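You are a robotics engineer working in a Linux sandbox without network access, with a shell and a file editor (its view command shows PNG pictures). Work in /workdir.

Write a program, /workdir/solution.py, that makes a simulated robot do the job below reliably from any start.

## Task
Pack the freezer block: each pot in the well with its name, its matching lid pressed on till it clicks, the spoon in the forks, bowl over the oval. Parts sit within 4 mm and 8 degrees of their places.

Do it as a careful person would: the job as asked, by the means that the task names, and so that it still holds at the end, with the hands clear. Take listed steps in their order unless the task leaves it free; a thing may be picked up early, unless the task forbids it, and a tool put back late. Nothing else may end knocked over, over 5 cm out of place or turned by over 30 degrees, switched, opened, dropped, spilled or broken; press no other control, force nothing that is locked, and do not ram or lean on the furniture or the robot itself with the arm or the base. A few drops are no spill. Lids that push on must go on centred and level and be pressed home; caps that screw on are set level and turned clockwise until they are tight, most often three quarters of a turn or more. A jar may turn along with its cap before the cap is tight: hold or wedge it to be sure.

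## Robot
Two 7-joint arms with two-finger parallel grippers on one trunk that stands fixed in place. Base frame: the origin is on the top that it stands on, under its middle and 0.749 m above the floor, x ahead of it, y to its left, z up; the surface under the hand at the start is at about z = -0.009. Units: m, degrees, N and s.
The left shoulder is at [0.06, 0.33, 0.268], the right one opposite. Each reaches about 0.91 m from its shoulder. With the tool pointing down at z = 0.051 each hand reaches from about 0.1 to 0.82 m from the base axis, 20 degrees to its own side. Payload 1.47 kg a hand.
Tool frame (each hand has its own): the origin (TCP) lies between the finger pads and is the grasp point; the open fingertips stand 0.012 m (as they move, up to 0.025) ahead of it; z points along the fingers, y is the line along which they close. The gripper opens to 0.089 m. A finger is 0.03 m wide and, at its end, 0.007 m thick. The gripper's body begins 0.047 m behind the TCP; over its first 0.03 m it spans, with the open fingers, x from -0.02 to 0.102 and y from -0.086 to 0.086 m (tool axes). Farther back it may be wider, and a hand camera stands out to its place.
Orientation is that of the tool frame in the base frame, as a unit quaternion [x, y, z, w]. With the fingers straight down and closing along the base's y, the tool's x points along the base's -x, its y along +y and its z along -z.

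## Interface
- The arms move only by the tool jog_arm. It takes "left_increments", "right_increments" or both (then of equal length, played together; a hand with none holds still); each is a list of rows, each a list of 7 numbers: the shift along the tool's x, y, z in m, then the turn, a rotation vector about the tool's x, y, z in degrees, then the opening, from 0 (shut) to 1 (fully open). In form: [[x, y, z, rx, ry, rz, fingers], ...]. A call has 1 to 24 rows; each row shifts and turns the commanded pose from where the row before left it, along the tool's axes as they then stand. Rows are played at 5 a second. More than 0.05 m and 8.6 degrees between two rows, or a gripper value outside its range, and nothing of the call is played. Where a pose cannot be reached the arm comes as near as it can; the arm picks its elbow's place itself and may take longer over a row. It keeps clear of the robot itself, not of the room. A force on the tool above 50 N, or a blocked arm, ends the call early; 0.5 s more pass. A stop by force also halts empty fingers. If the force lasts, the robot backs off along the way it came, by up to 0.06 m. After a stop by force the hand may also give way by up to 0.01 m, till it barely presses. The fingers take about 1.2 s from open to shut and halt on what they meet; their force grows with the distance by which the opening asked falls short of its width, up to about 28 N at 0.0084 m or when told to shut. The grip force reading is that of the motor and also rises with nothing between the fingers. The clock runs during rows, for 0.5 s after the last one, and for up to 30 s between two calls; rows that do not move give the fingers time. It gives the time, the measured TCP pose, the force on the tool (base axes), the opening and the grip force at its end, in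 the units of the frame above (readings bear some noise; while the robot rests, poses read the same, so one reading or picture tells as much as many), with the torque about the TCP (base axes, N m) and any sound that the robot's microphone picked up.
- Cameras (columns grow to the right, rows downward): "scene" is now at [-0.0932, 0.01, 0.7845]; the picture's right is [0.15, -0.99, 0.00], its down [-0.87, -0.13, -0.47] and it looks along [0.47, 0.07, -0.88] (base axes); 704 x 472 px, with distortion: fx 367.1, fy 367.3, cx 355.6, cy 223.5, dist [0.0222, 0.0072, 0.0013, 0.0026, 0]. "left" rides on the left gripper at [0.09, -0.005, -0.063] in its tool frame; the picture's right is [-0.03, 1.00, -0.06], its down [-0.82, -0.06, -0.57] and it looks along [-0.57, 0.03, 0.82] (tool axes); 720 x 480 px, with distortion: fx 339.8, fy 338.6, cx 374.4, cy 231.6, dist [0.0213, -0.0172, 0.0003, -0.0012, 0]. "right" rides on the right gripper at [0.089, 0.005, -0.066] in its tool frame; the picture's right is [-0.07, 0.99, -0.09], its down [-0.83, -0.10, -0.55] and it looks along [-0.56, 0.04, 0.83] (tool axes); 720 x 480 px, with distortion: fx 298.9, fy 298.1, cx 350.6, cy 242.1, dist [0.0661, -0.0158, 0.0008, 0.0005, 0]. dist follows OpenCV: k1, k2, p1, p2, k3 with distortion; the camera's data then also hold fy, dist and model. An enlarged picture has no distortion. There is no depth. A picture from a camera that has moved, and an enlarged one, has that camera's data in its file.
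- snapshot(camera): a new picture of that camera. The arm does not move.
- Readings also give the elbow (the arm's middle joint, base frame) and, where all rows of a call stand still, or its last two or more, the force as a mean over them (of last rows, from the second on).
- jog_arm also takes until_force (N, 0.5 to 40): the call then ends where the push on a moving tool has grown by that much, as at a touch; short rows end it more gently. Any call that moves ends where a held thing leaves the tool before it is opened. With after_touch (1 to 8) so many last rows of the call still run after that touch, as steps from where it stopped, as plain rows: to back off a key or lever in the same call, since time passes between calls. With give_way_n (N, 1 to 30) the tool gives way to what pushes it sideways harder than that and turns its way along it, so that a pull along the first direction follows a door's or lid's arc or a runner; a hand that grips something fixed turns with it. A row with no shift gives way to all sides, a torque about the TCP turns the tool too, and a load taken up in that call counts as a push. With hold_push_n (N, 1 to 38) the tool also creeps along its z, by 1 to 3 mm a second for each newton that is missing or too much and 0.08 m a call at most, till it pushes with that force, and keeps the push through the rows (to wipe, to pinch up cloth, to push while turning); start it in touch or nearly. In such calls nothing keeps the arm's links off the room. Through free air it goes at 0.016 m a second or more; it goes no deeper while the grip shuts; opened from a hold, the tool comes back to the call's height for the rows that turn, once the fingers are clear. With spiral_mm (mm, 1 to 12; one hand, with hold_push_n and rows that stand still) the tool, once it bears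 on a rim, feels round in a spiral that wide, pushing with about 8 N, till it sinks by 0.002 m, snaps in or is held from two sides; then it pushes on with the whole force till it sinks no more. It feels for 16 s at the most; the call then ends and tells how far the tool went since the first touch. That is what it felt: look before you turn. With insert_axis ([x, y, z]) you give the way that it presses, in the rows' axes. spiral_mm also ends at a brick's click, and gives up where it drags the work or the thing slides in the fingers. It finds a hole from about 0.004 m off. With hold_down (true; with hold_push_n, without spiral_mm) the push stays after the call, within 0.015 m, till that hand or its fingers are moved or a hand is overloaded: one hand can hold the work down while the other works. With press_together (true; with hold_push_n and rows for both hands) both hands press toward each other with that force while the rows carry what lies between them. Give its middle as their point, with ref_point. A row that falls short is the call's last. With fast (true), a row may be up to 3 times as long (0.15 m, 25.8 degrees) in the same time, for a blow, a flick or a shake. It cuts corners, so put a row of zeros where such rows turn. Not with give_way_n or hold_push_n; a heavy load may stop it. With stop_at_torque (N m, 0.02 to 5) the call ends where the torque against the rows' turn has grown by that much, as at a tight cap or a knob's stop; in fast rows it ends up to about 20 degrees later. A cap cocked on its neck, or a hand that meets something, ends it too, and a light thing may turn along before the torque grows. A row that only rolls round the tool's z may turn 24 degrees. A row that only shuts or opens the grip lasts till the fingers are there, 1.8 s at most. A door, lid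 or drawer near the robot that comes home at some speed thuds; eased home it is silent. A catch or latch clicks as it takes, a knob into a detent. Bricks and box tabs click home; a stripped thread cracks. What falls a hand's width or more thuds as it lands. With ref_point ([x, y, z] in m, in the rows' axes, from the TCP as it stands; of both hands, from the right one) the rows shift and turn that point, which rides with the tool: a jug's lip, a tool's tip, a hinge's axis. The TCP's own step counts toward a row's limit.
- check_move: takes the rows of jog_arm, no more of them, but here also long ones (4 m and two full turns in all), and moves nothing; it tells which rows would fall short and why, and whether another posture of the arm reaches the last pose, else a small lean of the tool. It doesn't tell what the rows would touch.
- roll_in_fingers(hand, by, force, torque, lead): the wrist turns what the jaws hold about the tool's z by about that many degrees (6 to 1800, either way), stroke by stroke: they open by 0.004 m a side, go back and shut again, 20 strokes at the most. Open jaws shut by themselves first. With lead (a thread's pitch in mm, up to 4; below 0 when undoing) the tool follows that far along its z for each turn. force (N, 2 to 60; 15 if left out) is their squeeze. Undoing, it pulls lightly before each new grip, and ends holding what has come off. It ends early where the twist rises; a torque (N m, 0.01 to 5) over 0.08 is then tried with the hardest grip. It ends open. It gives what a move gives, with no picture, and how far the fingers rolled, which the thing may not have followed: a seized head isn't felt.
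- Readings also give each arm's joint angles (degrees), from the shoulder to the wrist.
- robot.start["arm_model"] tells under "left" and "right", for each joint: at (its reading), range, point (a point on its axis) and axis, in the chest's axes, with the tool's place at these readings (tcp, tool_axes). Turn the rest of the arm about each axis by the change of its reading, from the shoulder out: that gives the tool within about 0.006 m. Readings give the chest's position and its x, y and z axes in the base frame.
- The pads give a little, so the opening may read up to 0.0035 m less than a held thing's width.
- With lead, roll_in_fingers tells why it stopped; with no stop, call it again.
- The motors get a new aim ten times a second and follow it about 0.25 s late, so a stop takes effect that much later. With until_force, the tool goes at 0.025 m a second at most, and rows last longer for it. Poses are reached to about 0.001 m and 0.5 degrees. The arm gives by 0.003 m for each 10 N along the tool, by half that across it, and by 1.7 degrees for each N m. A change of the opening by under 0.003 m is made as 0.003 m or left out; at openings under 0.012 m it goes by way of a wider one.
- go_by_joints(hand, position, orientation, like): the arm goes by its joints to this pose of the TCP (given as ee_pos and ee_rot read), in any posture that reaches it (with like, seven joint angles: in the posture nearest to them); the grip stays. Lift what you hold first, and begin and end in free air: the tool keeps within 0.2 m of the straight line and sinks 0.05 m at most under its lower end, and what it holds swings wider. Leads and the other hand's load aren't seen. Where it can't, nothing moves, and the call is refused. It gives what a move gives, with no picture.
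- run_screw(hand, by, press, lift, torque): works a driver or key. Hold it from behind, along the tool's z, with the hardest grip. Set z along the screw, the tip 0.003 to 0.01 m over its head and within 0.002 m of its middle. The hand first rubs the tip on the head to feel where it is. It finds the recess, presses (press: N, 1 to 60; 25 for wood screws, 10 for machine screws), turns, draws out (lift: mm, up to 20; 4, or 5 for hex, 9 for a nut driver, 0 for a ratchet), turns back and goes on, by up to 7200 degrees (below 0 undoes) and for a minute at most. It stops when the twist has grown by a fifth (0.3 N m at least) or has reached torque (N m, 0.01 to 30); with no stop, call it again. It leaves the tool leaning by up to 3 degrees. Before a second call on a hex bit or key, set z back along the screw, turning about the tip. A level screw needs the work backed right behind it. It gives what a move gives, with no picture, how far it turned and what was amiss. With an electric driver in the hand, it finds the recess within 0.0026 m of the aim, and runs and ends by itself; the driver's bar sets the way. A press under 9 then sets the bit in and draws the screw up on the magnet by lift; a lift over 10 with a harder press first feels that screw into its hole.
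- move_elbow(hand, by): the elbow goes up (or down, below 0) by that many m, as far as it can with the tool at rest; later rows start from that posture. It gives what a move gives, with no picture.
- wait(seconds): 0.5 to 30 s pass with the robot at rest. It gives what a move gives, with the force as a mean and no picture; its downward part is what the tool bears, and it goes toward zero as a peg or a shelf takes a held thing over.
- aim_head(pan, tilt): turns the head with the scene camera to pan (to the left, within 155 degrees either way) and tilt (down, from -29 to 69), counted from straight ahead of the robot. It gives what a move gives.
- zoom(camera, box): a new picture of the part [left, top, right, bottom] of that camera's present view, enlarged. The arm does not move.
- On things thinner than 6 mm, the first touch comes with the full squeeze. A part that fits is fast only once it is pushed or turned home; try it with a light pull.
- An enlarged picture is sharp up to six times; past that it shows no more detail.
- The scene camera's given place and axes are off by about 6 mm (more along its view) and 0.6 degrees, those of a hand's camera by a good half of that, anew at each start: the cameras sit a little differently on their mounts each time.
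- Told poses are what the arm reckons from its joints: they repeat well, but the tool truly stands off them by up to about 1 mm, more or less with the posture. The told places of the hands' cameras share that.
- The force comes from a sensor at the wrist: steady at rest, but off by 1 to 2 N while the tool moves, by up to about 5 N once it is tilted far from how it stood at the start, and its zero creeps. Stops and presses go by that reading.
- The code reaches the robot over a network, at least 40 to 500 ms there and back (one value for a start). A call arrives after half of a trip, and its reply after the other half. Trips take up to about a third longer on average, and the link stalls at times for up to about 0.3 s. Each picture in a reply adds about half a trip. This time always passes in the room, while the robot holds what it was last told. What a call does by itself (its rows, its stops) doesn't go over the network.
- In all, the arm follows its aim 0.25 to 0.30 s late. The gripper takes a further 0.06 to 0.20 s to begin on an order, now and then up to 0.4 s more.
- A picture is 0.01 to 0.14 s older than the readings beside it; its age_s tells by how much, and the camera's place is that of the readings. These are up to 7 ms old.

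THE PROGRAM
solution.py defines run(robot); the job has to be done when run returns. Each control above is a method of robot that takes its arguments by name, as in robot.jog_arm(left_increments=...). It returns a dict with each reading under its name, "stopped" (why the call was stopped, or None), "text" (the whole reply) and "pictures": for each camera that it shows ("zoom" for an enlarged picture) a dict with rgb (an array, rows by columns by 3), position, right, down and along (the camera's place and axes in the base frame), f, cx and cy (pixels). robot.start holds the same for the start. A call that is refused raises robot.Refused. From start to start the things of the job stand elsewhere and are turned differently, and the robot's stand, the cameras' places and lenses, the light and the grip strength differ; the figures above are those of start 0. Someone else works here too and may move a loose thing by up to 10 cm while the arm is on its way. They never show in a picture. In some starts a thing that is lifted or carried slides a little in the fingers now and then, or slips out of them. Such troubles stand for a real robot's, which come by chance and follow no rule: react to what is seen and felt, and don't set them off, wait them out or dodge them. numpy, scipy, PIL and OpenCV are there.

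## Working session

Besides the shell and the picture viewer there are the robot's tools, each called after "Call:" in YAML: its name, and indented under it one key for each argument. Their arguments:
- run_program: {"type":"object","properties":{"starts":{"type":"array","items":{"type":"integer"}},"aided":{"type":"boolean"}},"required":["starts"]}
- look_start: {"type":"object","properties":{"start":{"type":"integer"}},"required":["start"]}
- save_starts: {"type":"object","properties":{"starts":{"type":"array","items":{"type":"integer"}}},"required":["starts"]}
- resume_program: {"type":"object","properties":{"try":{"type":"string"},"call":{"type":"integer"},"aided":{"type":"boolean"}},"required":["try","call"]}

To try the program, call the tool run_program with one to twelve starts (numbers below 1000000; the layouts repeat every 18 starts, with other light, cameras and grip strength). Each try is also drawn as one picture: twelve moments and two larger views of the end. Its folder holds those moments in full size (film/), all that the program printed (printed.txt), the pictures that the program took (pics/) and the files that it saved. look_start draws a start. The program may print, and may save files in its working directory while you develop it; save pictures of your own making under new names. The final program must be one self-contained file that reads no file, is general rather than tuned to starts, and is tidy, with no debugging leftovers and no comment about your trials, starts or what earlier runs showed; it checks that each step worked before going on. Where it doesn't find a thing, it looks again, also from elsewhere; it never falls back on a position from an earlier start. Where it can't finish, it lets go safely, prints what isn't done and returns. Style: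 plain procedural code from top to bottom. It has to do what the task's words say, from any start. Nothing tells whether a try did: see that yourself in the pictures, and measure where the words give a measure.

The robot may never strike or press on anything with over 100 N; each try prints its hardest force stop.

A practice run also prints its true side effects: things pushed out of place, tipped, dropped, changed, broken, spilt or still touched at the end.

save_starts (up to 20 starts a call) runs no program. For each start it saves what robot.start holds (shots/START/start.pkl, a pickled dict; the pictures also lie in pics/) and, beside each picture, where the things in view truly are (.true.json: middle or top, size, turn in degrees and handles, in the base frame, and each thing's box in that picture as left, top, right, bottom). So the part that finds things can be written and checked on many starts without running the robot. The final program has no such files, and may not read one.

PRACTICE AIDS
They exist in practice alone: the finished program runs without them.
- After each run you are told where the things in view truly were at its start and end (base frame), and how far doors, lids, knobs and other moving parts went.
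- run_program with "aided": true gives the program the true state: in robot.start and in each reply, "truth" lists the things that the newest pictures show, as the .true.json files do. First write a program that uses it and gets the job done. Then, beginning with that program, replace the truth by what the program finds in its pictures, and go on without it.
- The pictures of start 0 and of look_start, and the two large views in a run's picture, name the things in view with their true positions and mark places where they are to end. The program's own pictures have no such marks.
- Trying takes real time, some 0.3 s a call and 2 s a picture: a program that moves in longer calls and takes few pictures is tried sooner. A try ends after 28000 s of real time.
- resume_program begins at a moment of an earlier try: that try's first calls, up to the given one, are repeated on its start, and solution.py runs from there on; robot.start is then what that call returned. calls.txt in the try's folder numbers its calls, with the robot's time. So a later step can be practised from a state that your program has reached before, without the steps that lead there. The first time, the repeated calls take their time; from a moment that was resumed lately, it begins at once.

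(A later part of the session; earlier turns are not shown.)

```bash
cd /workdir && cat p2.py
```

```text
# ------------------------------------------------------------------------------------ moving

def polar_of(hand, tool):
    """A tool pose as its arm sees it: the wrist's bearing and distance, height, twist and tilt."""
    wrist = apply(tool, WRIST) - SHOULDERS[hand]
    heading = azimuth(tool[:, 1]) + 90
    tilt = turn_between(tool_pose((0, 0, 0), heading), tool)
    return np.r_[azimuth(wrist), norm(wrist[:2]), tool[2, 3], wrap(heading - azimuth(wrist)), tilt]


def from_polar(hand, bearing, distance, height, twist, *tilt):
    tool = tool_pose((0, 0, height), bearing + twist) @ pose(turn=tilt)
    tool[:2, 3] = (SHOULDERS[hand] - apply(tool, WRIST))[:2] + distance * direction(bearing)
    return tool


def posture(hand, tool):
    """Joint angles, elbow and wrist centre for a tool pose, with the arm in an upright plane."""
    flange, along = apply(tool, WRIST) - SHOULDERS[hand], tool[:3, 2]
    forearm = unit(flange * (1, 1, 0))
    for _ in range(8):
        across = unit(forearm - forearm @ along * along)
        wrist = flange - WRIST_OFFSET * across
        span = np.clip(norm(wrist), 0.1, UPPER_ARM + FOREARM - MM)
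        outward, up = unit(wrist * (1, 1, 0)), np.array([0, 0, 1])
        upper = azimuth((wrist[2], wrist @ outward)) - np.degrees(
            np.arccos((UPPER_ARM ** 2 + span ** 2 - FOREARM ** 2) / (2 * UPPER_ARM * span)))
        elbow = UPPER_ARM * direction(upper) @ (up, outward)
        lower = azimuth(np.array([up, outward]) @ (wrist - elbow)) + FOREARM_CRANK
        forearm = direction(lower) @ (up, outward)
    hinge = np.cross(across, along)
    joints = [-SIDE[hand] * azimuth(wrist), upper - UPPER_ARM_CRANK, 0, lower - upper + UPPER_ARM_CRANK,
              -SIDE[hand] * angle_about(-forearm, hinge, np.cross(up, outward)),
              angle_about(hinge, forearm, along), -SIDE[hand] * angle_about(along, across, tool[:3, 0])]
    return SimpleNamespace(joints=np.array(joints), span=norm(wrist),
                           elbow=SHOULDERS[hand] + elbow, wrist=SHOULDERS[hand] + wrist)


def blend(first, second, share):
    between = first @ pose(turn=share * turn_between(first, second))
    between[:3, 3] += share * (second - first)[:3, 3]
    return between


def rows_through(w, hand, poses):
    rows = [[*(inv(first) @ second)[:3, 3], *turn_between(first, second), w.opening[hand]]
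            for first, second in zip(poses, poses[1:])]
    return {hand + "_increments": np.round(rows, 7).tolist()}


def in_reach(w, hand, path):
    picks = np.linspace(0, len(path) - 1, min(len(path), ROWS))
    poses = [w.aim[hand]] + [path[round(index)] for index in picks]
    try:
        return "fall short" not in call(w, "check_move", **rows_through(w, hand, poses))["text"]
    except w.robot.Refused:
        return False


def move(w, hand, goals, step=0.048, **options):
    """Move in straight lines through the goals; True if the hand got there without a stop."""
    poses = [w.aim[hand]]
    for goal in goals:
        start = poses[-1]
        count = int(max(gap_between(start, goal) / step, norm(turn_between(start, goal)) / 8.5)) + 1
        poses += [blend(start, goal, (index + 1) / count) for index in range(count)]
    for first in range(0, len(poses) - 1, ROWS - 1):
        part = poses[first:first + ROWS]
        reply = call(w, "jog_arm", **rows_through(w, hand, part + part[-1:]), **options)
        off = gap_between(part[-1], measured(w, hand))
        trusted = off < 1.2 * MM and not reply["stopped"] and "give_way_n" not in options
        w.aim[hand] = blend(part[-1], measured(w, hand), 0.3 if trusted else 1)
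        if reply["stopped"] or off > 0.012:
            return False
    return True


def set_fingers(w, hand, width):
    opening = float(np.clip(width / FULL_WIDTH, 0, 1))
    if opening != w.opening[hand]:
        w.opening[hand] = opening
        move(w, hand, [w.aim[hand]])


def hover_over(w, tool, height=HOVER):
    """The pose straight above, at which the TCP stays this high however the wrist turns."""
    return raised(tool, w.table + height - apply(tool, WRIST)[2] - WRIST[2])


def rise(w, hand, height):
    """Go straight up until the hand hovers at least this high above the table."""
    goal = hover_over(w, w.aim[hand], height)
    return goal[2, 3] < w.aim[hand][2, 3] + 3 * MM or move(w, hand, [goal], step=0.025)


def kept_clear(hand, tool):
    """The pose drawn in or out until the wrist passes between the arm's foot and the head's pole."""
    bearing, distance, *rest = polar_of(hand, tool)
    aside = abs(bearing - azimuth(HEAD_POLE[3] - SHOULDERS[hand]))
    return from_polar(hand, bearing, np.clip(distance, 0.222, 0.228 + (aside / 45) ** 3), *rest)


def swing(w, hand, goal):
    """The way to the goal round the shoulder, above the table and clear of the head's stand."""
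    ends = np.array([polar_of(hand, tool) for tool in (w.aim[hand], goal)])
    ends[0, 2] = max(ends[0, 2], w.table + HOVER)
    path = np.linspace(*ends, int(np.ptp(ends[:, 0]) / 10) + 2)[:-1]
    return [kept_clear(hand, from_polar(hand, *values)) for values in path] + [goal]


def swing_to(w, hand, goal):
    """Bring the empty hand through free air to the goal and set its arm upright."""
    path = swing(w, hand, goal)
    beyond = [overhang(w, apply(tool, np.vstack(HAND_BODY))).max() for tool in path]
    if max(beyond) > max(OVERHANG, beyond[0]) or not rise(w, hand, HOVER):
        return False
    for tool in path[:0:-6][::-1]:
        try:
            call(w, "go_by_joints", hand=hand, position=tool[:3, 3].tolist(),
                 orientation=Rotation.from_matrix(tool[:3, :3]).as_quat().tolist(),
                 like=posture(hand, tool).joints.tolist())
        except w.robot.Refused:
            return False
        w.aim[hand] = measured(w, hand) if w.reading["stopped"] else tool
        if w.reading["stopped"]:
            return False
    return norm(w.reading[hand + "_elbow"] - posture(hand, goal).elbow) < 0.06


def lookout(hand, bearing):
    """A high pose from which the hand's camera overlooks the table."""
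    return from_polar(hand, SIDE[hand] * bearing, 0.24, 0.6, 0, 0, 22, 0)


def park(w, hand):
    """Take the hand out of the way of the other arm and of the scene camera."""
    bearing = min(range(-60, 61, 10), key=lambda b: abs(b) / 30 + strain(w, hand, lookout(hand, b)))
    tool = lookout(hand, bearing)
    return gap_between(w.aim[hand], tool) < 0.07 or swing_to(w, hand, tool)


def park_both(w):
    for hand in sorted(SHOULDERS, key=lambda hand: w.aim[hand][2, 3]):
        park(w, hand)


def travel(w, hand, goal):
    park(w, OTHER[hand])
    return swing_to(w, hand, goal)


def overviews(w):
    """Pictures of the whole table from ever more places."""
    for bearing, camera in [*product([None], w.mount), *product((-65, 60, 120), SHOULDERS)]:
        if bearing is None:
            park_both(w)
        else:
            tool = lookout(camera, bearing)
            if wall_cost(w, camera, tool) > 5 or not travel(w, camera, tool):
                continue
        view = look(w, camera)
        note_bare_table(w, view)
        yield view


# ---------------------------------------------------------------------------------- planning

def ramp(value, easy, limit):
    """A cost that is 0 up to `easy`, 1 at `limit` and infinite beyond it."""
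    share = max(0, (value - easy) / (limit - easy))
    return share ** 2 if share <= 1 else np.inf


def wall_cost(w, hand, tool, arm=None):
    """A cost for an elbow or a hand that stands out where there may be a wall."""
    elbow = (arm or posture(hand, tool)).elbow
    beyond = overhang(w, elbow) + ARM_RADIUS, overhang(w, apply(tool, np.vstack(HAND_BODY))).max()
    return 5 * (max(0, *beyond) / OVERHANG) ** 2


def strain(w, hand, tool):
    """How awkward a tool pose is for the arm."""
    arm, flange = posture(hand, tool), apply(tool, WRIST)
    bearing, _, _, _, roll, bend, twist = arm.joints
    forearm = np.vstack([np.linspace(arm.elbow, arm.wrist, 6), flange])
    costs = (3 * ramp(arm.span, 0.24, 0.142), 3 * ramp(arm.span, 0.52, 0.635),
             ramp(norm((arm.wrist - SHOULDERS[hand])[:2]), 0.16, 0.11),
             2 * ramp(norm((flange - SHOULDERS[OTHER[hand]])[:2]), 0.25, 0.19),
             2 * ramp(norm(forearm[:, None] - HEAD_POLE, axis=-1).min(), 0.17, 0.105),
             ramp(abs(bearing), 90, 165), ramp(abs(roll), 30, 110), 2 * ramp(bend, 30, 10),
             2 * ramp(abs(twist), 0, 162), (180 - tilt_of(tool)) / 15)
    return sum(costs) + wall_cost(w, hand, tool, arm)


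def surface_points(pieces):
    """Points spread over convex pieces."""
    shares = np.linspace(0, 1, 9)[:, None, None, None]
    points = [(piece[::1 + len(piece) // 40, None] * shares + piece * (1 - shares)).reshape(-1, 3)
              for piece in pieces]
    points = np.vstack([*pieces, *points])
    return points[np.unique(np.round(points / 0.009), axis=0, return_index=True)[1]]


def hand_points(width, play):
    """Points of the whole hand, with the fingers at this width and opened by the play."""
    fingers = [np.vstack(pair) for pair in zip(gripper_pieces(width), gripper_pieces(width + play))]
    return np.vstack([*fingers, surface_points(fingers + HAND_BODY)])


def height_maps(w, *spared):
    """Heights of all that stands on the table, but for the spared parts, with growing margins."""
    solids = ROBOT_FEET + [apply(w.block, points * w.scale) for points in [BLOCK_TOP] + FORKS]
    for thing in located(w):
        if not any(thing is other for other in spared):
            solids.extend(pieces_of(w, thing))
    maps = [np.full(MAP_SIZE, w.table, np.float32)]
    for points in sorted(solids, key=lambda points: points[:, 2].max()):
        fill(maps[0], np.transpose(cells_of(points)[::-1]), points[:, 2].max())
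    for radius in (1, 2, 2, 4):
        maps.append(grown(maps[-1], radius))
    return np.array(maps)


def room_for(w, thing):
    """The hand's shape, and the height maps that count for gripping, carrying and seating a thing."""
    def maps_at(place):
        under = [other for other in located(w) if norm((other.pose - place)[:2, 3]) < 0.012]
        return height_maps(w, thing, *under)

    return SimpleNamespace(body=hand_points(GRIP_WIDTH[thing.kind] * w.scale, PLAY),
                           gripping=maps_at(thing.pose), carrying=height_maps(w, thing),
                           seating=maps_at(seat_of(w, thing)))


def overlap(maps, points):
    """How far the points would have to be raised to clear each map."""
    return (maps[(..., *cells_of(points))] - points[:, 2]).max(-1)


def pose_cost(w, maps, body, hand, tool):
    """The arm's strain, plus a cost for a hand that is near things or over unknown ground."""
    cost = strain(w, hand, tool)
    if cost < np.inf:
        points = apply(tool, body)
        cost += np.where(overlap(maps, points) > 0, (np.inf, 40, 5, 2, 0.7), 0).sum()
        cost += 6 * np.sqrt(1 - w.bare[cells_of(points)].mean())
    return cost


def best_few(options, count):
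    """The cheapest of these (cost, tool pose, ...) that differ from each other."""
    chosen = []
    for option in sorted(options, key=lambda option: option[0]):
        if option[0] == np.inf or len(chosen) == count:
            break
        if all(norm(turn_between(option[1], other[1])) > 35 or gap_between(option[1], other[1]) > 0.06
               for other in chosen):
            chosen.append(option)
    return chosen


def grasps_of(w, thing, lean):
    """Tool poses that close across the thing's axis on its grip point."""
    axis = thing.pose[:3, 0 if thing.kind == "spoon" else 2]
    headings = range(0, 360, 10) if norm(axis[:2]) < 0.12 else azimuth(axis) + np.array([0, 180])
    width, point = GRIP_WIDTH[thing.kind] * w.scale, GRIP_POINT[thing.kind] * w.scale
    sideways = 0 if thing.kind == "pot" else np.clip(0.4 * lean, -10, 10) * MM
    floor = np.vstack(pieces_of(w, thing))[:, 2].min() + 2 * MM
    for heading in headings:
        tool = tool_pose(apply(thing.pose, point), heading, lean)
        tool = tool @ pose((sideways, 0, 9 * MM - tip_length(width)))
        yield raised(tool, max(0, floor - apply(tool, gripper_pieces(width)[0])[:, 2].min()))


def free_spot(w, room, hand, thing):
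    """A place on the table, near the thing and the block, to set the thing down for a new grip."""
    points = map_points(w.table)
    space = ndimage.distance_transform_edt(w.bare & (room.carrying[0] < w.table + MM)) * CELL
    seat = seat_of(w, thing)
    cost = 30 * np.maximum(0, 0.1 + 0.02 * thing.tumbled - space)
    cost += sum(norm(points - place[:3, 3], axis=-1) for place in (thing.pose, seat))
    placer = min(SHOULDERS, key=lambda arm: abs(norm((seat[:3, 3] - SHOULDERS[arm])[:2]) - 0.43))
    for arm in {hand, placer}:
        distance = norm((points - SHOULDERS[arm])[..., :2], axis=-1)
        from_other = norm((points - SHOULDERS[OTHER[arm]])[..., :2], axis=-1)
        cost += 30 * (np.maximum(0, abs(distance - 0.44) - 0.17) + np.maximum(0, 0.23 - from_other))
    return points[np.unravel_index(cost.argmin(), MAP_SIZE)]


def places_for(w, room, hand, thing, grasp, spot):
    """The best few (cost, tool pose, in the seat?) at which to let go of the grasped thing.

    A thing that lies on another face is set down upright, or as far turned that way as the
    wrist allows.
    """
    held, seat, seats, stops = inv(grasp) @ thing.pose, seat_of(w, thing), [], []
    for roll, yaw in product((0, -6, 6), [0]) if thing.kind == "spoon" else product([0], range(0, 360, 15)):
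        tool = seat @ pose(turn=(roll, 0, yaw)) @ inv(held)
        cost = pose_cost(w, room.seating, room.body, hand, tool) + 6 * ramp(tilt_of(tool), 170, 146)
        twisting = abs(polar_of(hand, tool)[3] - polar_of(hand, grasp)[3])
        seats.append((cost + abs(roll) / 3 + twisting / 100, tool, True))
    axis = np.array([1, 0, 0]) if thing.kind == "spoon" else held[1, :3]
    slant = tilt_of(thing.pose)
    tilts = [0, round(slant, -1), *(tilt for tilt in PART_TURNS[thing.kind] if tilt < slant - 20)]
    for yaw, tilt in product(range(0, 360, 30), {*tilts, *np.negative(tilts)}):
        place = pose(spot, (0, 0, azimuth(seat[:, 0]) + yaw)) @ pose(turn=tilt * axis)
        tool = raised(place, w.table - np.vstack(pieces_of(w, thing, place))[:, 2].min()) @ inv(held)
        fall = max(0, w.table + MM - apply(tool, room.body)[:, 2].min())
        cost = 10 + abs(tilt) / 4 + 8 * ramp(fall, 0, 0.022 if slant > 150 else 0.012)
        cost += 20 * thing.regrips + (thing.kind == "spoon") * abs(wrap(yaw)) / 60
        tool = raised(tool, fall)
        stops.append((cost + pose_cost(w, room.carrying, room.body, hand, tool), tool, False))
    return best_few(seats, 3) + best_few(stops, 3)


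def low_route(w, room, hand, thing, start, goal):
    """Points on the table from start to goal, round what stands there and within the arm's reach."""
    points = map_points(w.table)[::5, ::5, :2]
    heights = room.carrying[2, ::5, ::5] - w.table
    cost = 1 + 200 * grown(heights, 7 if thing.kind == "spoon" else 5)
    cost += 60 * grown(heights * (heights > TALL), 10) + 10 * grown(np.float32(~w.bare[::5, ::5]), 5)
    gaps = np.dstack([norm(points - tool[:2, 3], axis=-1) + MM for tool in (start, goal)])
    shoulder = SHOULDERS[hand][:2]
    leans = [polar_of(hand, tool)[1] - norm(tool[:2, 3] - shoulder) for tool in (goal, start)]
    reach = norm(points - shoulder, axis=-1) + gaps @ leans / gaps.sum(-1)
    bearings = azimuth((points - shoulder).T).T
    wrists = shoulder + reach[..., None] * direction(bearings)
    cost += 5e4 * (np.maximum(0, abs(reach - 0.45) - 0.2) ** 2 + (abs(bearings) > 160))
    for centre, radius in ((SHOULDERS[OTHER[hand]], 0.24), (HEAD_POLE[3], 0.145)):
        cost += 5e4 * np.maximum(0, radius - norm(wrists - centre[:2], axis=-1)) ** 2
    nodes = np.arange(cost.size).reshape(cost.shape)
    moves = [(0, 1), (1, 0), (1, 1), (1, -1), (1, 2), (2, 1), (1, -2), (2, -1)]
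    here = np.tile(nodes[2:-2, 2:-2].ravel(), len(moves))
    offsets = np.repeat(moves, len(here) // len(moves), axis=0)
    there = here + offsets @ (cost.shape[1], 1)
    weights = (cost.flat[here] + cost.flat[there]) * norm(offsets, axis=1)
    first, last = gaps.reshape(-1, 2).argmin(0)
    graph = coo_matrix((weights, (here, there)), shape=(cost.size, cost.size))
    onward = dijkstra(graph, directed=False, indices=last, return_predecessors=True)[1]
    route = [first]
    while onward[route[-1]] >= 0:
        route.append(onward[route[-1]])
    return np.vstack([start[:2, 3], points.reshape(-1, 2)[route[1:-1]], goal[:2, 3]])


def carry_path(w, room, hand, thing, start, goal):
    """A low way for the loaded hand to just above the goal, and its strain beyond that at its ends."""
    route = low_route(w, room, hand, thing, start, goal)
    along = np.r_[0, np.cumsum(norm(np.diff(route, axis=0), axis=1))]
    ends = polar_of(hand, start), polar_of(hand, goal)
    bearing, _, _, twist, *tilt = ends[1] - ends[0]
    load = np.vstack([room.body, surface_points(pieces_of(w, thing, inv(start) @ thing.pose))])
    path = []
    for share in np.linspace(0, 1, int(max(along[-1] / 0.022, norm([bearing + twist, *tilt]) / 8)) + 2):
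        point = np.array([np.interp(share * along[-1], along, values) for values in route.T] + [0])
        polar = ends[0] + share * (ends[1] - ends[0])
        for _ in range(3):
            tool = from_polar(hand, *polar)
            tool[:3, 3] = point
            polar[:2] = polar_of(hand, tool)[:2]
        path.append(kept_clear(hand, tool) if 0 < share < 1 else tool)
    ground = np.where(room.carrying[3] > w.table + TALL, room.carrying[1], room.carrying[3])
    needed = np.array([overlap(ground, apply(tool, load)) for tool in path]) + CARRY_GAP
    needed = ndimage.grey_dilation(needed, structure=np.array([-0.03, -0.015, 0, 0, 0, -0.015, -0.03]))
    path = [raised(tool, height) for tool, height in zip(path, needed)]
    worst = max(strain(w, hand, tool) for tool in path) if needed.max() < 0.2 else np.inf
    return path, max(0, worst - min(50, max(strain(w, hand, start), strain(w, hand, goal))))


def plan_pick(w, thing):
    """Bring the hand that can best take the thing on its way above it; gives hand and grasp."""
    room, plans = room_for(w, thing), []
    for hand in SHOULDERS:
        spot = free_spot(w, room, hand, thing)
        for lean in LEANS:
            grasps = [(pose_cost(w, room.gripping, room.body, hand, tool)
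                       + sum(norm(turn_between(tool, tried)) < 25 for tried in thing.tried), tool)
                      for tool in grasps_of(w, thing, lean)]
            for cost, grasp in best_few(grasps, 2):
                cost += max(wall_cost(w, hand, tool) for tool in swing(w, hand, hover_over(w, grasp))[1:])
                plans += [SimpleNamespace(cost=cost + more, hand=hand, grasp=grasp, goal=goal, path=None)
                          for more, goal, _ in places_for(w, room, hand, thing, grasp, spot)]
    while plans:
        plan = min(plans, key=lambda plan: plan.cost)
        if plan.cost == np.inf:
            break
        if plan.path is None:
            plan.path, more = carry_path(w, room, plan.hand, thing, plan.grasp, plan.goal)
            plan.cost += more
        elif not travel(w, plan.hand, hover_over(w, plan.grasp)):
            plans = [other for other in plans if other.grasp is not plan.grasp]
        elif in_reach(w, plan.hand, [plan.grasp, *plan.path, plan.goal]):
            return plan.hand, plan.grasp
        else:
            plan.cost = np.inf
    return None


def views_round(w, hand, point, angles):
    """Pictures of the point from those (twist, lean, distance) that the hand can take up."""
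    maps, body = height_maps(w), hand_points(FULL_WIDTH, 0)
    for twist, lean, distance in angles:
        tool = tool_pose(point, azimuth(point - SHOULDERS[hand]) + twist, lean)
        bearing, reach, *rest = polar_of(hand, tool @ pose((-0.01, 0, -distance)))
        tool = from_polar(hand, bearing, np.clip(reach, 0.24, 0.58), *rest)
        aimed = unit(apply(inv(tool), point) - CAMERA) @ CAMERA_AXIS > 0.92
        in_sight = overlap(maps[2], np.linspace(apply(tool, CAMERA), point, 20)[:-5]) < 0
        fits = pose_cost(w, maps, body, hand, tool) < 40 and wall_cost(w, hand, tool) < 10
        if aimed and in_sight and fits and travel(w, hand, tool):
            set_fingers(w, hand, FULL_WIDTH)
            yield look(w, hand)


def close_views(w, point):
    """Up to three pictures of the point from different sides, by whichever hands can take them."""
    hands = sorted(SHOULDERS, key=lambda hand: abs(norm((point - SHOULDERS[hand])[:2]) - 0.42))
    rounds = (views_round(w, hand, point, product((-twist, 0, twist), [lean], [0.165]))
              for twist, lean in ((115, -8), (70, 22), (50, -25), (30, 40)) for hand in hands)
    return list(islice(chain.from_iterable(rounds), 3))
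```

```bash
cd /workdir && cat p3.py
```

```text
# -------------------------------------------------------------------------------- the steps

def look_round(w):
    """Find the table's edges before the arms move, and once more with the arms raised."""
    for _ in range(2):
        for camera in w.mount:
            note_table_edges(w, look(w, camera))
        place_walls(w)
        park_both(w)


def calibrate(w):
    """Find the block and use its rings to correct all three cameras."""
    w.block, sightings = None, []
    park_both(w)
    for camera in w.mount:
        view = look(w, camera)
        view = look_closer(w, view, search_block(view, None)[0][:3, 3], 0.2)
        found = spot_block(w, view)
        if found:
            w.block, w.scale, edges = found
            sightings.append((view, edges))
            break
    else:
        return False
    angles = [(-110, 0, 0.16), (-55, 25, 0.17), (0, -15, 0.2), (55, 25, 0.17), (110, 0, 0.16)]
    for hand in ("right", "left"):
        for view in views_round(w, hand, w.block[:3, 3], angles):
            found = spot_block(w, view)
            if found:
                sightings.append((view, found[2]))
    for _ in range(2):
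        sightings = adjust_cameras(w, sightings)
        if len(sightings) < 4:
            return False
    name_wells(w, sightings)
    on_block = apply(inv(w.block), map_points(w.table)) / w.scale - BLOCK_TOP.mean(0)
    w.bare = (abs(on_block[..., :2]) < np.ptp(BLOCK_TOP, axis=0)[:2] / 2 + 0.06).all(-1)
    return True


def check_closely(w, matches):
    """Look from nearby at doubtful matches, and at all others of their hue; True if there were any."""
    doubts = [seen.tint for thing, seen in matches if seen.camera != "scene" or seen.misfit > CLEAR_FIT / 2
              or (seen.kind, min(COLOURS, key=partial(colour_cost, seen.tint))) != (thing.kind, thing.colour)]
    unchecked = [seen for _, seen in matches
                 if not seen.checked and any(abs(np.angle(np.divide(doubts, seen.tint), deg=True)) < 12)]
    for seen in unchecked:
        views, seen.checked = close_views(w, seen.pose[:3, 3]), True
        for seen.kind, (place, misfit) in seen.fits.items():
            seen.fits[seen.kind] = fit_pose(w, seen, views, place, SLIDING) if views else (place, 2 * misfit)
        if views:
            conclude(w, seen, views)
    return bool(unchecked)


def survey(w, ignored=()):
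    """Look over the table until each missing part is matched with a stray coloured spot."""
    wanted, sightings, matches = [thing for thing in w.things if thing.pose is None], [], []

    def settled():
        return len(wanted) == sum(thing.tumbled or seen.fits[thing.kind][1] < CLEAR_FIT for thing, seen in matches)

    for view in chain(overviews(w), [None]):
        if view:
            known = [*located(w), *ignored, *(seen for seen in sightings if seen.misfit < CLEAR_FIT)]
            fresh = sight_things(w, view, stray_colour(w, view, known, list(SHOULDERS.values()), 0.82))
            ranked, sightings = sorted(sightings + fresh, key=lambda seen: seen.misfit - seen.checked), []
            for seen in ranked:
                if all(gap_between(seen.pose, other.pose) > 0.04 for other in sightings):
                    sightings.append(seen)
        matches = match_things(wanted, sightings)
        while (settled() or not view) and check_closely(w, [pair for pair in matches if not pair[0].tumbled]):
            matches = match_things(wanted, sightings)
        if settled():
            break
    for thing, seen in matches:
        thing.pose, misfit = seen.fits[thing.kind]
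        thing.tumbled = thing.tumbled or misfit > CLEAR_FIT
        thing.tint = thing.tint if thing.tumbled else seen.tint
    place_walls(w)


def densest_colour(w, thing, views, point):
    """The place near the point at which the views agree on the thing's colour, or None."""
    grid = np.moveaxis(np.mgrid[-30:31, -30:31, -4:16], 0, -1) * 4 * MM + point
    votes = np.zeros(grid.shape[:3])
    others = [points for other in located(w) for points in pieces_of(w, other)]
    for view in views:
        known = 1 - np.maximum(view.hidden, silhouette(view, others, MM))
        score = np.float32(resembles(chroma_of(view.rgb), thing.tint) * (0.2 + 1.8 * known) - known)
        votes += sample(score, project(view, grid).reshape(len(grid), -1, 2)).reshape(votes.shape)
    votes = ndimage.gaussian_filter(votes.clip(0), 1.5) - (grid - point)[..., 2]
    found = votes.max() > 0.1 + 0.3 * len(views)
    return grid[np.unravel_index(votes.argmax(), votes.shape)] if found else None


def at_rest(w, thing, place):
    """The nearest pose in which the thing lies squarely on the table."""
    up = place[2, :3]
    square = up * ((0, 0, 1) if abs(up[2]) > 0.7 else (thing.kind != "spoon", 1, 0))
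    place = place @ pose(turn=Rotation.align_vectors([up], [square + 1e-9])[0].as_rotvec(degrees=True))
    return raised(place, w.table - np.vstack(pieces_of(w, thing, place))[:, 2].min())


def inspect(w, thing):
    """Find from several sides how a thing lies that may have fallen; False if it is not there."""
    point, thing.pose = np.r_[thing.pose[:2, 3], w.table + 0.02], None
    views = close_views(w, point)
    if norm(point - w.block[:3, 3]) < 0.17:
        any(follow_block(w, view) for view in views)
    middle = densest_colour(w, thing, views, point)
    if middle is None:
        return False
    if thing.kind == "spoon":
        guesses = [pose(middle, (0, 0, yaw)) @ pose(-BOWL * w.scale, (roll, 0, 0))
                   for yaw, roll in product(range(0, 360, 15), (0, 90, 180, 270))]
    else:
        turns = [(0, 0), (0, 180), *product(range(0, 360, 30), (30, 60, 90, 135))]
        guesses = [pose(middle, tilt * np.r_[direction(yaw), 0]) for yaw, tilt in turns
                   if thing.kind == "pot" or tilt <= 90]
    patches = [cut_patch(w, view, thing, pose(middle), 0.05, 64) for view in views]
    guesses.sort(key=lambda guess: sum(mismatch(w, patch, thing, guess) for patch in patches))
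    free = [fit_pose(w, thing, views, guess, ANY_WAY) for guess in guesses[:6]]
    resting = [fit_pose(w, thing, views, place, SLIDING)
               for place in [seat_of(w, thing)] + [at_rest(w, thing, place) for place, _ in free]]
    fits = resting + [(place, 1.2 * misfit + 0.02) for place, misfit in free]
    place, misfit = min(fits, key=lambda fit: fit[1] * (1 + tilt_of(fit[0]) / 2000))
    if misfit < LOOSE_FIT:
        thing.pose = place
    return misfit < LOOSE_FIT


def touch_top(w, lid, width):
    """Set the fingertips lightly on the middle of a lid; gives the hand and how proud it stands."""
    maps, body = room_for(w, lid).gripping, hand_points(width, 0)
    point = lid.pose[:3, 3] + (0, 0, LID_HALF * w.scale + tip_length(width))
    options = [(pose_cost(w, maps, body, hand, tool) + 3 * gap_between(tool, w.aim[hand])
                + norm(turn_between(tool, w.aim[hand])) / 40, tool, hand) for hand in SHOULDERS
               for tool in (tool_pose(point, heading) for heading in range(0, 360, 15))]
    for _, tool, hand in best_few(options, 8):
        above = raised(tool, 0.04)
        near = gap_between(above, w.aim[hand]) < 0.03 and norm(turn_between(tool, w.aim[hand])) < 45
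        if (near or travel(w, hand, hover_over(w, tool))) and in_reach(w, hand, [above, tool]):
            move(w, hand, [above], 0.02)
            set_fingers(w, hand, width)
            move(w, hand, [raised(tool, 0.012)], 0.005, until_force=6)
            move(w, hand, [raised(tool, -0.014)], 0.0015, until_force=3)
            return hand, measured(w, hand)[2, 3] - point[2]
    return None, np.inf


def find_again(w, thing):
    """Look for a thing that was moved or has fallen, first nearby and then all over the table."""
    found, ignored = thing.pose is not None and inspect(w, thing), []
    while not found and len(ignored) < 4:
        survey(w, ignored)
        if thing.pose is None:
            break
        ignored.append(SimpleNamespace(kind=thing.kind, pose=thing.pose))
        found = not thing.tumbled or inspect(w, thing)
    if found and thing.tumbled and thing.kind == "lid" and tilt_of(thing.pose) < 8 and not is_seated(w, thing):
        # A lid's outline is the same either way up, so feel for its hollow.
        hand, proud = touch_top(w, thing, 0.004)
        if proud < -3 * MM:
            thing.pose = thing.pose @ pose(turn=(180, 0, 0))
    thing.tumbled = thing.tumbled and not found
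    return found


def track(w, hand, thing):
    """Update the thing's place from the hand's picture; gives its displacement, or None."""
    view = look(w, hand)
    if notice_moves(w, view):
        return None
    freedoms = SLIDING if thing.kind == "spoon" or abs(thing.pose[2, 2]) < 0.9 else SLIDING[:2]
    place, misfit = fit_pose(w, thing, [view], thing.pose, freedoms)
    if misfit > LOOSE_FIT:
        thing.tumbled = True
        return None
    displacement, thing.pose = place @ inv(thing.pose), place
    return displacement


def holding(w, hand):
    return w.reading[hand + "_width"] > w.opening[hand] * FULL_WIDTH + 4 * MM


def pick(w, hand, thing, grasp):
    """Close in on the thing under the hand's camera and grip it."""
    width = GRIP_WIDTH[thing.kind] * w.scale
    w.opening[hand] = (width + PLAY) / FULL_WIDTH
    top = np.vstack(pieces_of(w, thing))[:, 2].max()
    above = top + 0.012 - apply(grasp, gripper_pieces(width)[0])[:, 2].min()
    for height, step, options in ((above + 0.02, 0.03, {}), (0, 0.005, {"until_force": 6})):
        displacement = track(w, hand, thing)
        if displacement is None or gap_between(displacement @ grasp, grasp) > 0.008:
            return False
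        grasp = displacement @ grasp
        goals = [raised(grasp, max(height, above)), raised(grasp, height)]
        if not move(w, hand, goals, step, **options):
            if gap_between(measured(w, hand), grasp) > 3 * MM:
                thing.tumbled = True
                return False
            move(w, hand, [raised(w.aim[hand], 4 * MM)])
    set_fingers(w, hand, width - SQUEEZE)
    thing.tumbled = not holding(w, hand) or abs(w.reading[hand + "_width"] - width) > 6 * MM
    return not thing.tumbled


def held_pose(w, hand, thing, held, view):
    """Where the thing sits in the fingers: it can slide between the pads and pivot about them."""
    tool = measured(w, hand)
    freedoms = np.vstack([np.c_[tool[:3, :3].T, np.zeros((3, 3))], np.r_[0, 0, 0, tool[:3, 1]]])
    place, misfit = fit_pose(w, thing, [view], tool @ held, freedoms, stiffness=0.3)
    thing.pose = place if misfit < LOOSE_FIT else tool @ held
    return inv(tool) @ thing.pose


def insert(w, hand, thing, goal):
    """Lower the held thing into its seat; True once the hand has got down to the goal."""
    if not move(w, hand, [raised(goal, SEAT_DEPTH[thing.kind] * w.scale + 4 * MM)], 0.01, until_force=8):
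        return False
    for feel_round in (False, True):
        if feel_round:
            down = (-goal[2, :3]).tolist()
            move(w, hand, [w.aim[hand]] * 4, hold_push_n=10, spiral_mm=4, insert_axis=down)
        below = raised(w.aim[hand], goal[2, 3] - 5 * MM - w.aim[hand][2, 3])
        move(w, hand, [below], 0.002, until_force=9, give_way_n=2)
        if not holding(w, hand):
            return False
        if measured(w, hand)[2, 3] - goal[2, 3] < SEAT_SLACK[thing.kind]:
            thing.pose = seat_of(w, thing)
            return True
    return False


def seat_ready(w, thing):
    return thing.kind != "lid" or any(other.packed for other in w.things if other.colour == thing.colour)


def deliver(w, hand, thing, tries):
    """Try so often to put the held thing into its seat; failing that, set it down on the table."""
    held, tilted = inv(measured(w, hand)) @ thing.pose, tilt_of(thing.pose) > 8
    if tilted:
        held = held_pose(w, hand, thing, held, look(w, hand))
    notice_moves(w, look(w, "scene"))
    for attempt in range(tries + 2):
        thing.pose = w.aim[hand] @ held
        room, may_seat = room_for(w, thing), attempt < tries and seat_ready(w, thing)
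        places = places_for(w, room, hand, thing, w.aim[hand], free_spot(w, room, hand, thing))
        for _, goal, in_seat in sorted(places, key=lambda place: place[0]):
            path, cost = carry_path(w, room, hand, thing, w.aim[hand], goal)
            if cost < np.inf and (may_seat or not in_seat) and in_reach(w, hand, path + [goal]):
                break
        else:
            break
        arrived = move(w, hand, path, 0.03)
        thing.pose = measured(w, hand) @ held
        if not holding(w, hand):
            break
        view, on_block = look(w, hand), inv(w.block) @ goal @ held
        held = held_pose(w, hand, thing, held, view)
        if not arrived or notice_moves(w, view):
            continue
        if not in_seat:
            move(w, hand, [raised(goal, -0.01)], 0.003, until_force=4)
            thing.pose = measured(w, hand) @ held
            thing.tumbled = tilted or not may_seat or tilt_of(thing.pose) > 8 or not holding(w, hand)
            thing.pose, thing.regrips = at_rest(w, thing, thing.pose), thing.regrips + 1
            return
        if follow_block(w, view) or follow_block(w, look(w, "scene")) or attempt:
            corrected = w.block @ on_block @ inv(held)
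            if norm((corrected - goal)[:2, 3]) < 0.012 and insert(w, hand, thing, corrected):
                return
        if not holding(w, hand):
            break
    thing.tumbled = True
    set_down(w, hand)


def set_down(w, hand):
    if holding(w, hand):
        move(w, hand, [raised(w.aim[hand], w.table - w.aim[hand][2, 3])], 0.005, until_force=4)


def let_go(w, hand):
    if holding(w, hand):
        set_fingers(w, hand, w.reading[hand + "_width"] + PLAY)
    rise(w, hand, 0.12)


def press_lid(w, lid):
    """Press a lid that lies level on its pot until it clicks; True if it is home."""
    for force in (35, 40):
        hand, proud = touch_top(w, lid, PRESS_WIDTH)
        if not -2.5 * MM < proud < 4 * MM:
            return False
        move(w, hand, [raised(w.aim[hand], -0.033)], 0.0015, until_force=force)
        if not lid.clicked:
            move(w, hand, [w.aim[hand]] * 10, hold_push_n=38)
        rise(w, hand, 0.12)
        if lid.clicked:
            return True
    return False


def is_seated(w, thing):
    offset = inv(seat_of(w, thing)) @ thing.pose
    turned = max(tilt_of(offset), abs(azimuth(offset[:, 0])) if thing.kind == "spoon" else 0)
    return norm(offset[:3, 3]) < 3 * MM and turned < 6


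def looks_seated(w, thing, view):
    place, misfit = fit_pose(w, thing, [view], seat_of(w, thing), SLIDING, stiffness=0.1)
    return misfit < LOOSE_FIT and gap_between(place, seat_of(w, thing)) < 3.5 * MM


def check_seats(w, things, views):
    """Parts that neither these views nor further ones show in their seats must be found again."""
    for view in chain(views, (look_closer(w, view, w.block[:3, 3], 0.17) for view in overviews(w))):
        if follow_block(w, view):
            for thing in things:
                thing.pose = seat_of(w, thing)
            things = [thing for thing in things if not looks_seated(w, thing, view)]
        if not things:
            break
    for thing in things:
        thing.packed, thing.tumbled = False, True


def pack(w, thing):
    """Bring one part into its seat, finding and gripping it anew as often as that takes."""
    w.current, failed_presses = thing, 0
    for _ in range(14):
        if (thing.pose is None or thing.tumbled) and not find_again(w, thing):
            return False
        if is_seated(w, thing):
            thing.pose = seat_of(w, thing)
            if thing.kind != "lid" or press_lid(w, thing) or thing.clicked:
                return True
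            failed_presses += 1
            if failed_presses == 1:
                thing.tumbled = True
                continue
        latched = thing.kind == "lid" and thing.clicked
        plan = seat_ready(w, thing) and not latched and w.blockages < 4 and plan_pick(w, thing)
        if not plan:
            return False
        hand, grasp = plan
        thing.tried.append(grasp)
        thing.held = pick(w, hand, thing, grasp)
        if thing.held:
            deliver(w, hand, thing, 0 if failed_presses > 1 else 3)
            thing.held, thing.tried, failed_presses = False, [], 0
        let_go(w, hand)
        if not thing.tumbled and is_seated(w, thing):
            check_seats(w, [thing], [look(w, hand)])
    return False


def pack_all(w):
    survey(w)
    order = sorted(w.things[:-1], key=lambda thing: (thing.kind == "lid", abs(w.wells[thing.colour][0])))
    for _ in range(3):
        for thing in order + w.things[-1:]:
            if not thing.packed and seat_ready(w, thing):
                thing.packed = pack(w, thing)
        topmost = {thing.colour: thing for thing in w.things if thing.packed}
        check_seats(w, list(topmost.values()), [])
        if all(thing.packed for thing in w.things):
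            break


def name_of(thing):
    return "spoon" if thing.kind == "spoon" else f"{FOODS[thing.colour]} {thing.kind}"


def run(robot):
    w = SimpleNamespace(robot=robot, reading=robot.start, current=None, blockages=0,
                        mount={camera: np.eye(4) for camera in ("scene", "left", "right")},
                        block=None, scale=1.0, table=0.0, bare=np.ones(MAP_SIZE, bool),
                        edge_counts=np.zeros((360, len(EDGE_BINS) - 1)))
    w.aim = {hand: measured(w, hand) for hand in SHOULDERS}
    w.opening = dict.fromkeys(SHOULDERS, 1.0)
    w.things = [SimpleNamespace(kind=kind, colour=colour, tint=COLOURS[colour], pose=None, tried=[],
                                regrips=0, tumbled=False, held=False, clicked=False, packed=False)
                for kind, colour in [*product(("pot", "lid"), FOODS), ("spoon", "pink")]]
    try:
        look_round(w)
        if any(calibrate(w) for _ in range(3)):
            pack_all(w)
        else:
            print("The freezer block was not found.")
    except robot.Refused as refusal:
        print("A call was refused:", refusal)
    for hand in SHOULDERS:
        set_down(w, hand)
        let_go(w, hand)
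    park_both(w)
    left = [name_of(thing) for thing in w.things if not thing.packed]
    print("Not done: " + ", ".join(left) if left else "The freezer block is packed.")
```

```bash
cd /workdir && cat dev.py; cat sn.py; cat ed.py
```

```text
# ---- development harness
import pickle as _pk, time as _time, traceback as _tb
_LOG=[]; _T={}; _OUT=[]; _N=[0]; _W=[None]
def _say(*a): _OUT.append('%d %.0fs '%(_N[0],_W[0].reading['time_s'])+' '.join(str(x) for x in a))
def _tname(t): return 'weaning spoon' if t.kind=='spoon' else FOODS[t.colour]+' pot' if t.kind=='pot' else t.colour+' pot lid'
def _mm(v): return np.round(np.array(v)*1e3,1).tolist()
def _where(t):
    if t.pose is None: return name_of(t)+' ?'
    s='%s %s tilt %.1f'%(name_of(t),_mm(t.pose[:3,3]),tilt_of(t.pose))+(' TUMBLED' if t.tumbled else '')
    T=_T.get(_tname(t))
    if T: s+=' err %s truetilt %s'%(_mm(t.pose[:3,3]-T['centre']),T['tilt'])+(' yawerr %.1f'%wrap(azimuth(t.pose[:,0])-T['yaw']) if t.kind=='spoon' else '')
    return s
def _hand(w,h):
    r=w.reading; return '%s %s w%.1f F%s J%s'%(h,_mm(r[h+'_ee_pos']),1e3*r[h+'_width'],r[h+'_contact_force'],np.round(r[h+'_joint angles']).astype(int).tolist())
def _after(name,f):
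    g=globals()[name]
    def wrapped(*a,**k):
        r=g(*a,**k); f(r,*a,**k); return r
    globals()[name]=wrapped
def _call(r,w,name,**k):
    _W[0]=w; _N[0]+=1
    for t in r.get('truth') or []: _T[t['name']]=t
    _LOG.append((name,k,{a:({c:{x:y for x,y in p.items() if x!='rgb'} for c,p in b.items()} if a=='pictures' else b) for a,b in r.items()}))
    if r.get('heard'): _say('   HEARD',r['heard'])
    if r.get('stopped') and 'as much as' not in r['stopped']: _say('   STOP',r['stopped'][:220])
    if name=='check_move' and 'fall short' in r['text']: _say('   short',r['text'][r['text'].index('fall short'):][:170].replace('\n',' '))
    if name=='jog_arm' and 'out of reach' in r['text']: _say('   OUT OF REACH')
_after('call',_call)
_FIT=[0,0]
_after('fit_pose',lambda r,*a,**k:_FIT.__setitem__(1,r[0]))
_after('fit_pose',lambda r,*a,**k:_FIT.__setitem__(0,round(float(r[1]),2)))
_after('move',lambda r,w,h,g,step=0,**k:(k or not r) and _say('   move',r,{a:b for a,b in k.items() if a!='insert_axis'},_hand(w,h),'off',_mm((measured(w,h)-g[-1])[:3,3])))
_after('adjust_cameras',lambda r,w,s:_say('adjust',len(r),''.join(v.camera[0] for v,_ in s),np.round([np.median(abs(ring_errors(*x,w.block,w.scale))) for x in s],2).tolist(),_mm(w.block[:3,3]),round(w.scale,4),'table',_mm(w.table),_T.get('freezer block',{}).get('foot_top_z'),{c:_mm(m[:3,3]) for c,m in w.mount.items()}))
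_after('sight_things',lambda r,w,v,k:r and _say('  sight',v.camera,[(s.kind,np.round(s.pose[:2,3],2).tolist(),round(float(s.misfit),2),round(np.angle(s.tint,deg=True)),round(float(abs(s.tint)),2)) for s in r]))
_after('notice_moves',lambda r,w,v:r and _say('  MOVED',[_where(t) for t in located(w) if not t.packed and norm(t.pose[:2,3]-_P.get(name_of(t),0))>.02]))
_P={}
_nm=notice_moves
def notice_moves(w,v):
    _P.update({name_of(t):t.pose[:2,3].copy() for t in located(w)}); return _nm(w,v)
_after('check_seats',lambda r,w,T,v:v or _say('CHECK',[name_of(t) for t in w.things if not t.packed]))
_after('conclude',lambda r,w,s,v:s.checked and _say('  CLOSE',len(v),s.kind,_mm(s.pose[:2,3]),{k:round(float(f[1]),2) for k,f in s.fits.items()},round(np.angle(s.tint,deg=True)),round(float(abs(s.tint)),2)))
_after('survey',lambda r,w,*a:[_say(' survey',_where(t)) for t in w.things if not t.packed])
_after('plan_pick',lambda r,w,t:_say('PLAN',name_of(t),r and (r[0],np.round(polar_of(*r[:2]),2).tolist())))
_after('track',lambda r,w,h,t:_say('  track',_where(t),_FIT[0]))
_after('pick',lambda r,w,h,t,g:_say('  pick',r,_hand(w,h)))
_after('held_pose',lambda r,w,h,t,held,v:_say('  held',_mm(r[:3,3]),'change',_mm((r-held)[:3,3]),np.round(norm(turn_between(r,held)),1),_where(t),_FIT[0]))
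_after('follow_block',lambda r,w,v:_say('  block',r,_mm(w.block[:3,3]),round(azimuth(w.block[:,0]),2)))
_after('insert',lambda r,w,h,t,g:_say('  insert',r,'off seat',_mm((measured(w,h)-g)[:3,3])))
_after('inspect',lambda r,w,t:_say('  INSPECT',r,_where(t),_FIT[0]))
_after('touch_top',lambda r,w,t,x:_say('  touch',x,r[0],_mm(r[1])))
_after('press_lid',lambda r,w,t:_say('  press',r,t.clicked))
_after('looks_seated',lambda r,w,t,v:_say('  looks',r,_mm((_FIT[1]-seat_of(w,t))[:3,3]),_where(t),_FIT[0]))
_after('pack',lambda r,w,t:_say('PACKED' if r else 'FAILED',_where(t)))
_after('place_walls',lambda r,w:_say('walls',np.round(azimuth(w.walls[0].T)),w.walls[1]))
_CL=[-1]
_after('swing_to',lambda r,w,h,g:r or _say('  SWING FAILED',np.round(polar_of(h,g),2).tolist(),_hand(w,h)))
def _drift(r,w,name,**k):
    if name=='jog_arm':
        h='left' if 'left_increments' in k else 'right'; e=np.array(r[h+'_elbow']); d=norm(e-posture(h,measured(w,h)).elbow); o=overhang(w,e)
        if (d>.12 or (o>-.05 and h=='right')) and len(k[h+'_increments'])>3: _say('   DRIFT %s %.2f overhang %.2f'%(h,d,o),np.round(r[h+'_joint angles']).astype(int).tolist())
_after('call',_drift)
_SNAP=[]
def _snap(name):
    import zlib
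    g=globals()[name]
    def wrapped(w,*a):
        d={k:v for k,v in vars(w).items() if k not in('robot','reading')}; d['reading']={k:v for k,v in w.reading.items() if k!='pictures'}
        b=[SimpleNamespace(view=x.camera) if hasattr(x,'rgb') else x for x in a]
        _SNAP.append((name,_N[0],zlib.compress(_pk.dumps((d,b,dict(_T))),1)))
        return g(w,*a)
    globals()[name]=wrapped
for _n in ('track','held_pose','looks_seated','inspect','plan_pick','find_again','deliver','insert','follow_block','pack'): _snap(_n)
_call0=call
def call(w,name,**k):
    try: return _call0(w,name,**k)
    except w.robot.Refused as e: _say('   REFUSED',name,str(e)[:200]); raise
_run=run
def run(robot):
    try: _run(robot)
    except Exception: _OUT.append(_tb.format_exc()); print(_tb.format_exc()[-900:])
    finally:
        open('log.txt','w').write('\n'.join(_OUT)+'\n')
        _pk.dump(({a:b for a,b in robot.start.items() if a!='pictures'},_LOG),open('log.pkl','wb')); _pk.dump(_SNAP,open('snap.pkl','wb'))
        print('calls',_N[0],'cpu',round(_time.process_time()))
import prog,pickle,zlib,rp
from prog import *
np.set_printoptions(suppress=True,linewidth=200,precision=2)
class Fake:
    class Refused(Exception): pass
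    def __init__(s,L,n): s.L,s.n=L,n
    def __getattr__(s,name):
        def f(**k):
            m,_,r=s.L[s.n]; s.n+=1; assert m==name,(m,name,s.n)
            return dict(r,pictures={c:rp.rgb(p) for c,p in (r.get('pictures') or {}).items()})
        return f
def tname(t): return 'weaning spoon' if t.kind=='spoon' else FOODS[t.colour]+' pot' if t.kind=='pot' else t.colour+' pot lid'
def view_at(w,L,n):
    """view of call number n (1-based)"""
    keep=w.reading
    w.reading=next(r for _,_,r in L[n-1::-1] if 'left_ee_pos' in r)
    (c,p),=L[n-1][2]['pictures'].items(); v=make_view(w,L[n-1][1]['camera'],rp.rgb(p)); w.reading=keep; return v
def snaps(run,*names):
    S,L=rp.load('runs/'+run)
    for name,n,z in pickle.load(open(f'runs/{run}/snap.pkl','rb')):
        if name in names:
            d,a,T=pickle.loads(zlib.decompress(z)); w=SimpleNamespace(**d); w.robot=Fake(L,n); w.L=L; w.current=None; w.blockages=0
            for t in w.things: t.regrips=getattr(t,"regrips",0); t.held=getattr(t,"held",t is getattr(w,"held",0))
            yield n,w,a,T
def patch_im(w,v,t,place,size=64,margin=.007):
    p=cut_patch(w,v,t,place,margin,size); r=render(w,p,t,place,1.3); f=lambda x:cv2.resize(np.float32(x).reshape(size,size,-1),(256,256),interpolation=cv2.INTER_NEAREST)
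    g=np.dstack(np.meshgrid(*[np.linspace(-.5,size-.5,256)]*2)); im=sample(v.rgb,project(v,apply(p.pose,np.dstack([(g-p.centre)/p.focal,np.ones((256,256))]))))[...,::-1]
    return np.hstack([np.clip(im*1.3,0,255),255*f(np.c_[1-p.weight,abs(p.target),abs(r)])]).astype(np.uint8)
def edit(f,*pairs):
    s=open(f).read()
    for a,b in zip(pairs[::2],pairs[1::2]):
        assert s.count(a)==1,(s.count(a),a)
        s=s.replace(a,b)
    open(f,'w').write(s)
def redef(f,new):
    import re
    s=open(f).read()
    for part in re.split(r'\n\n\n(?=def )',new.strip('\n')):
        name=part.split('(')[0]+'('
        a=s.index('\n'+name)+1; m=s.find('\n\n\n',a); b=m if m>0 else len(s.rstrip('\n'))
        s=s[:a]+part+s[b:]
    open(f,'w').write(s)
```

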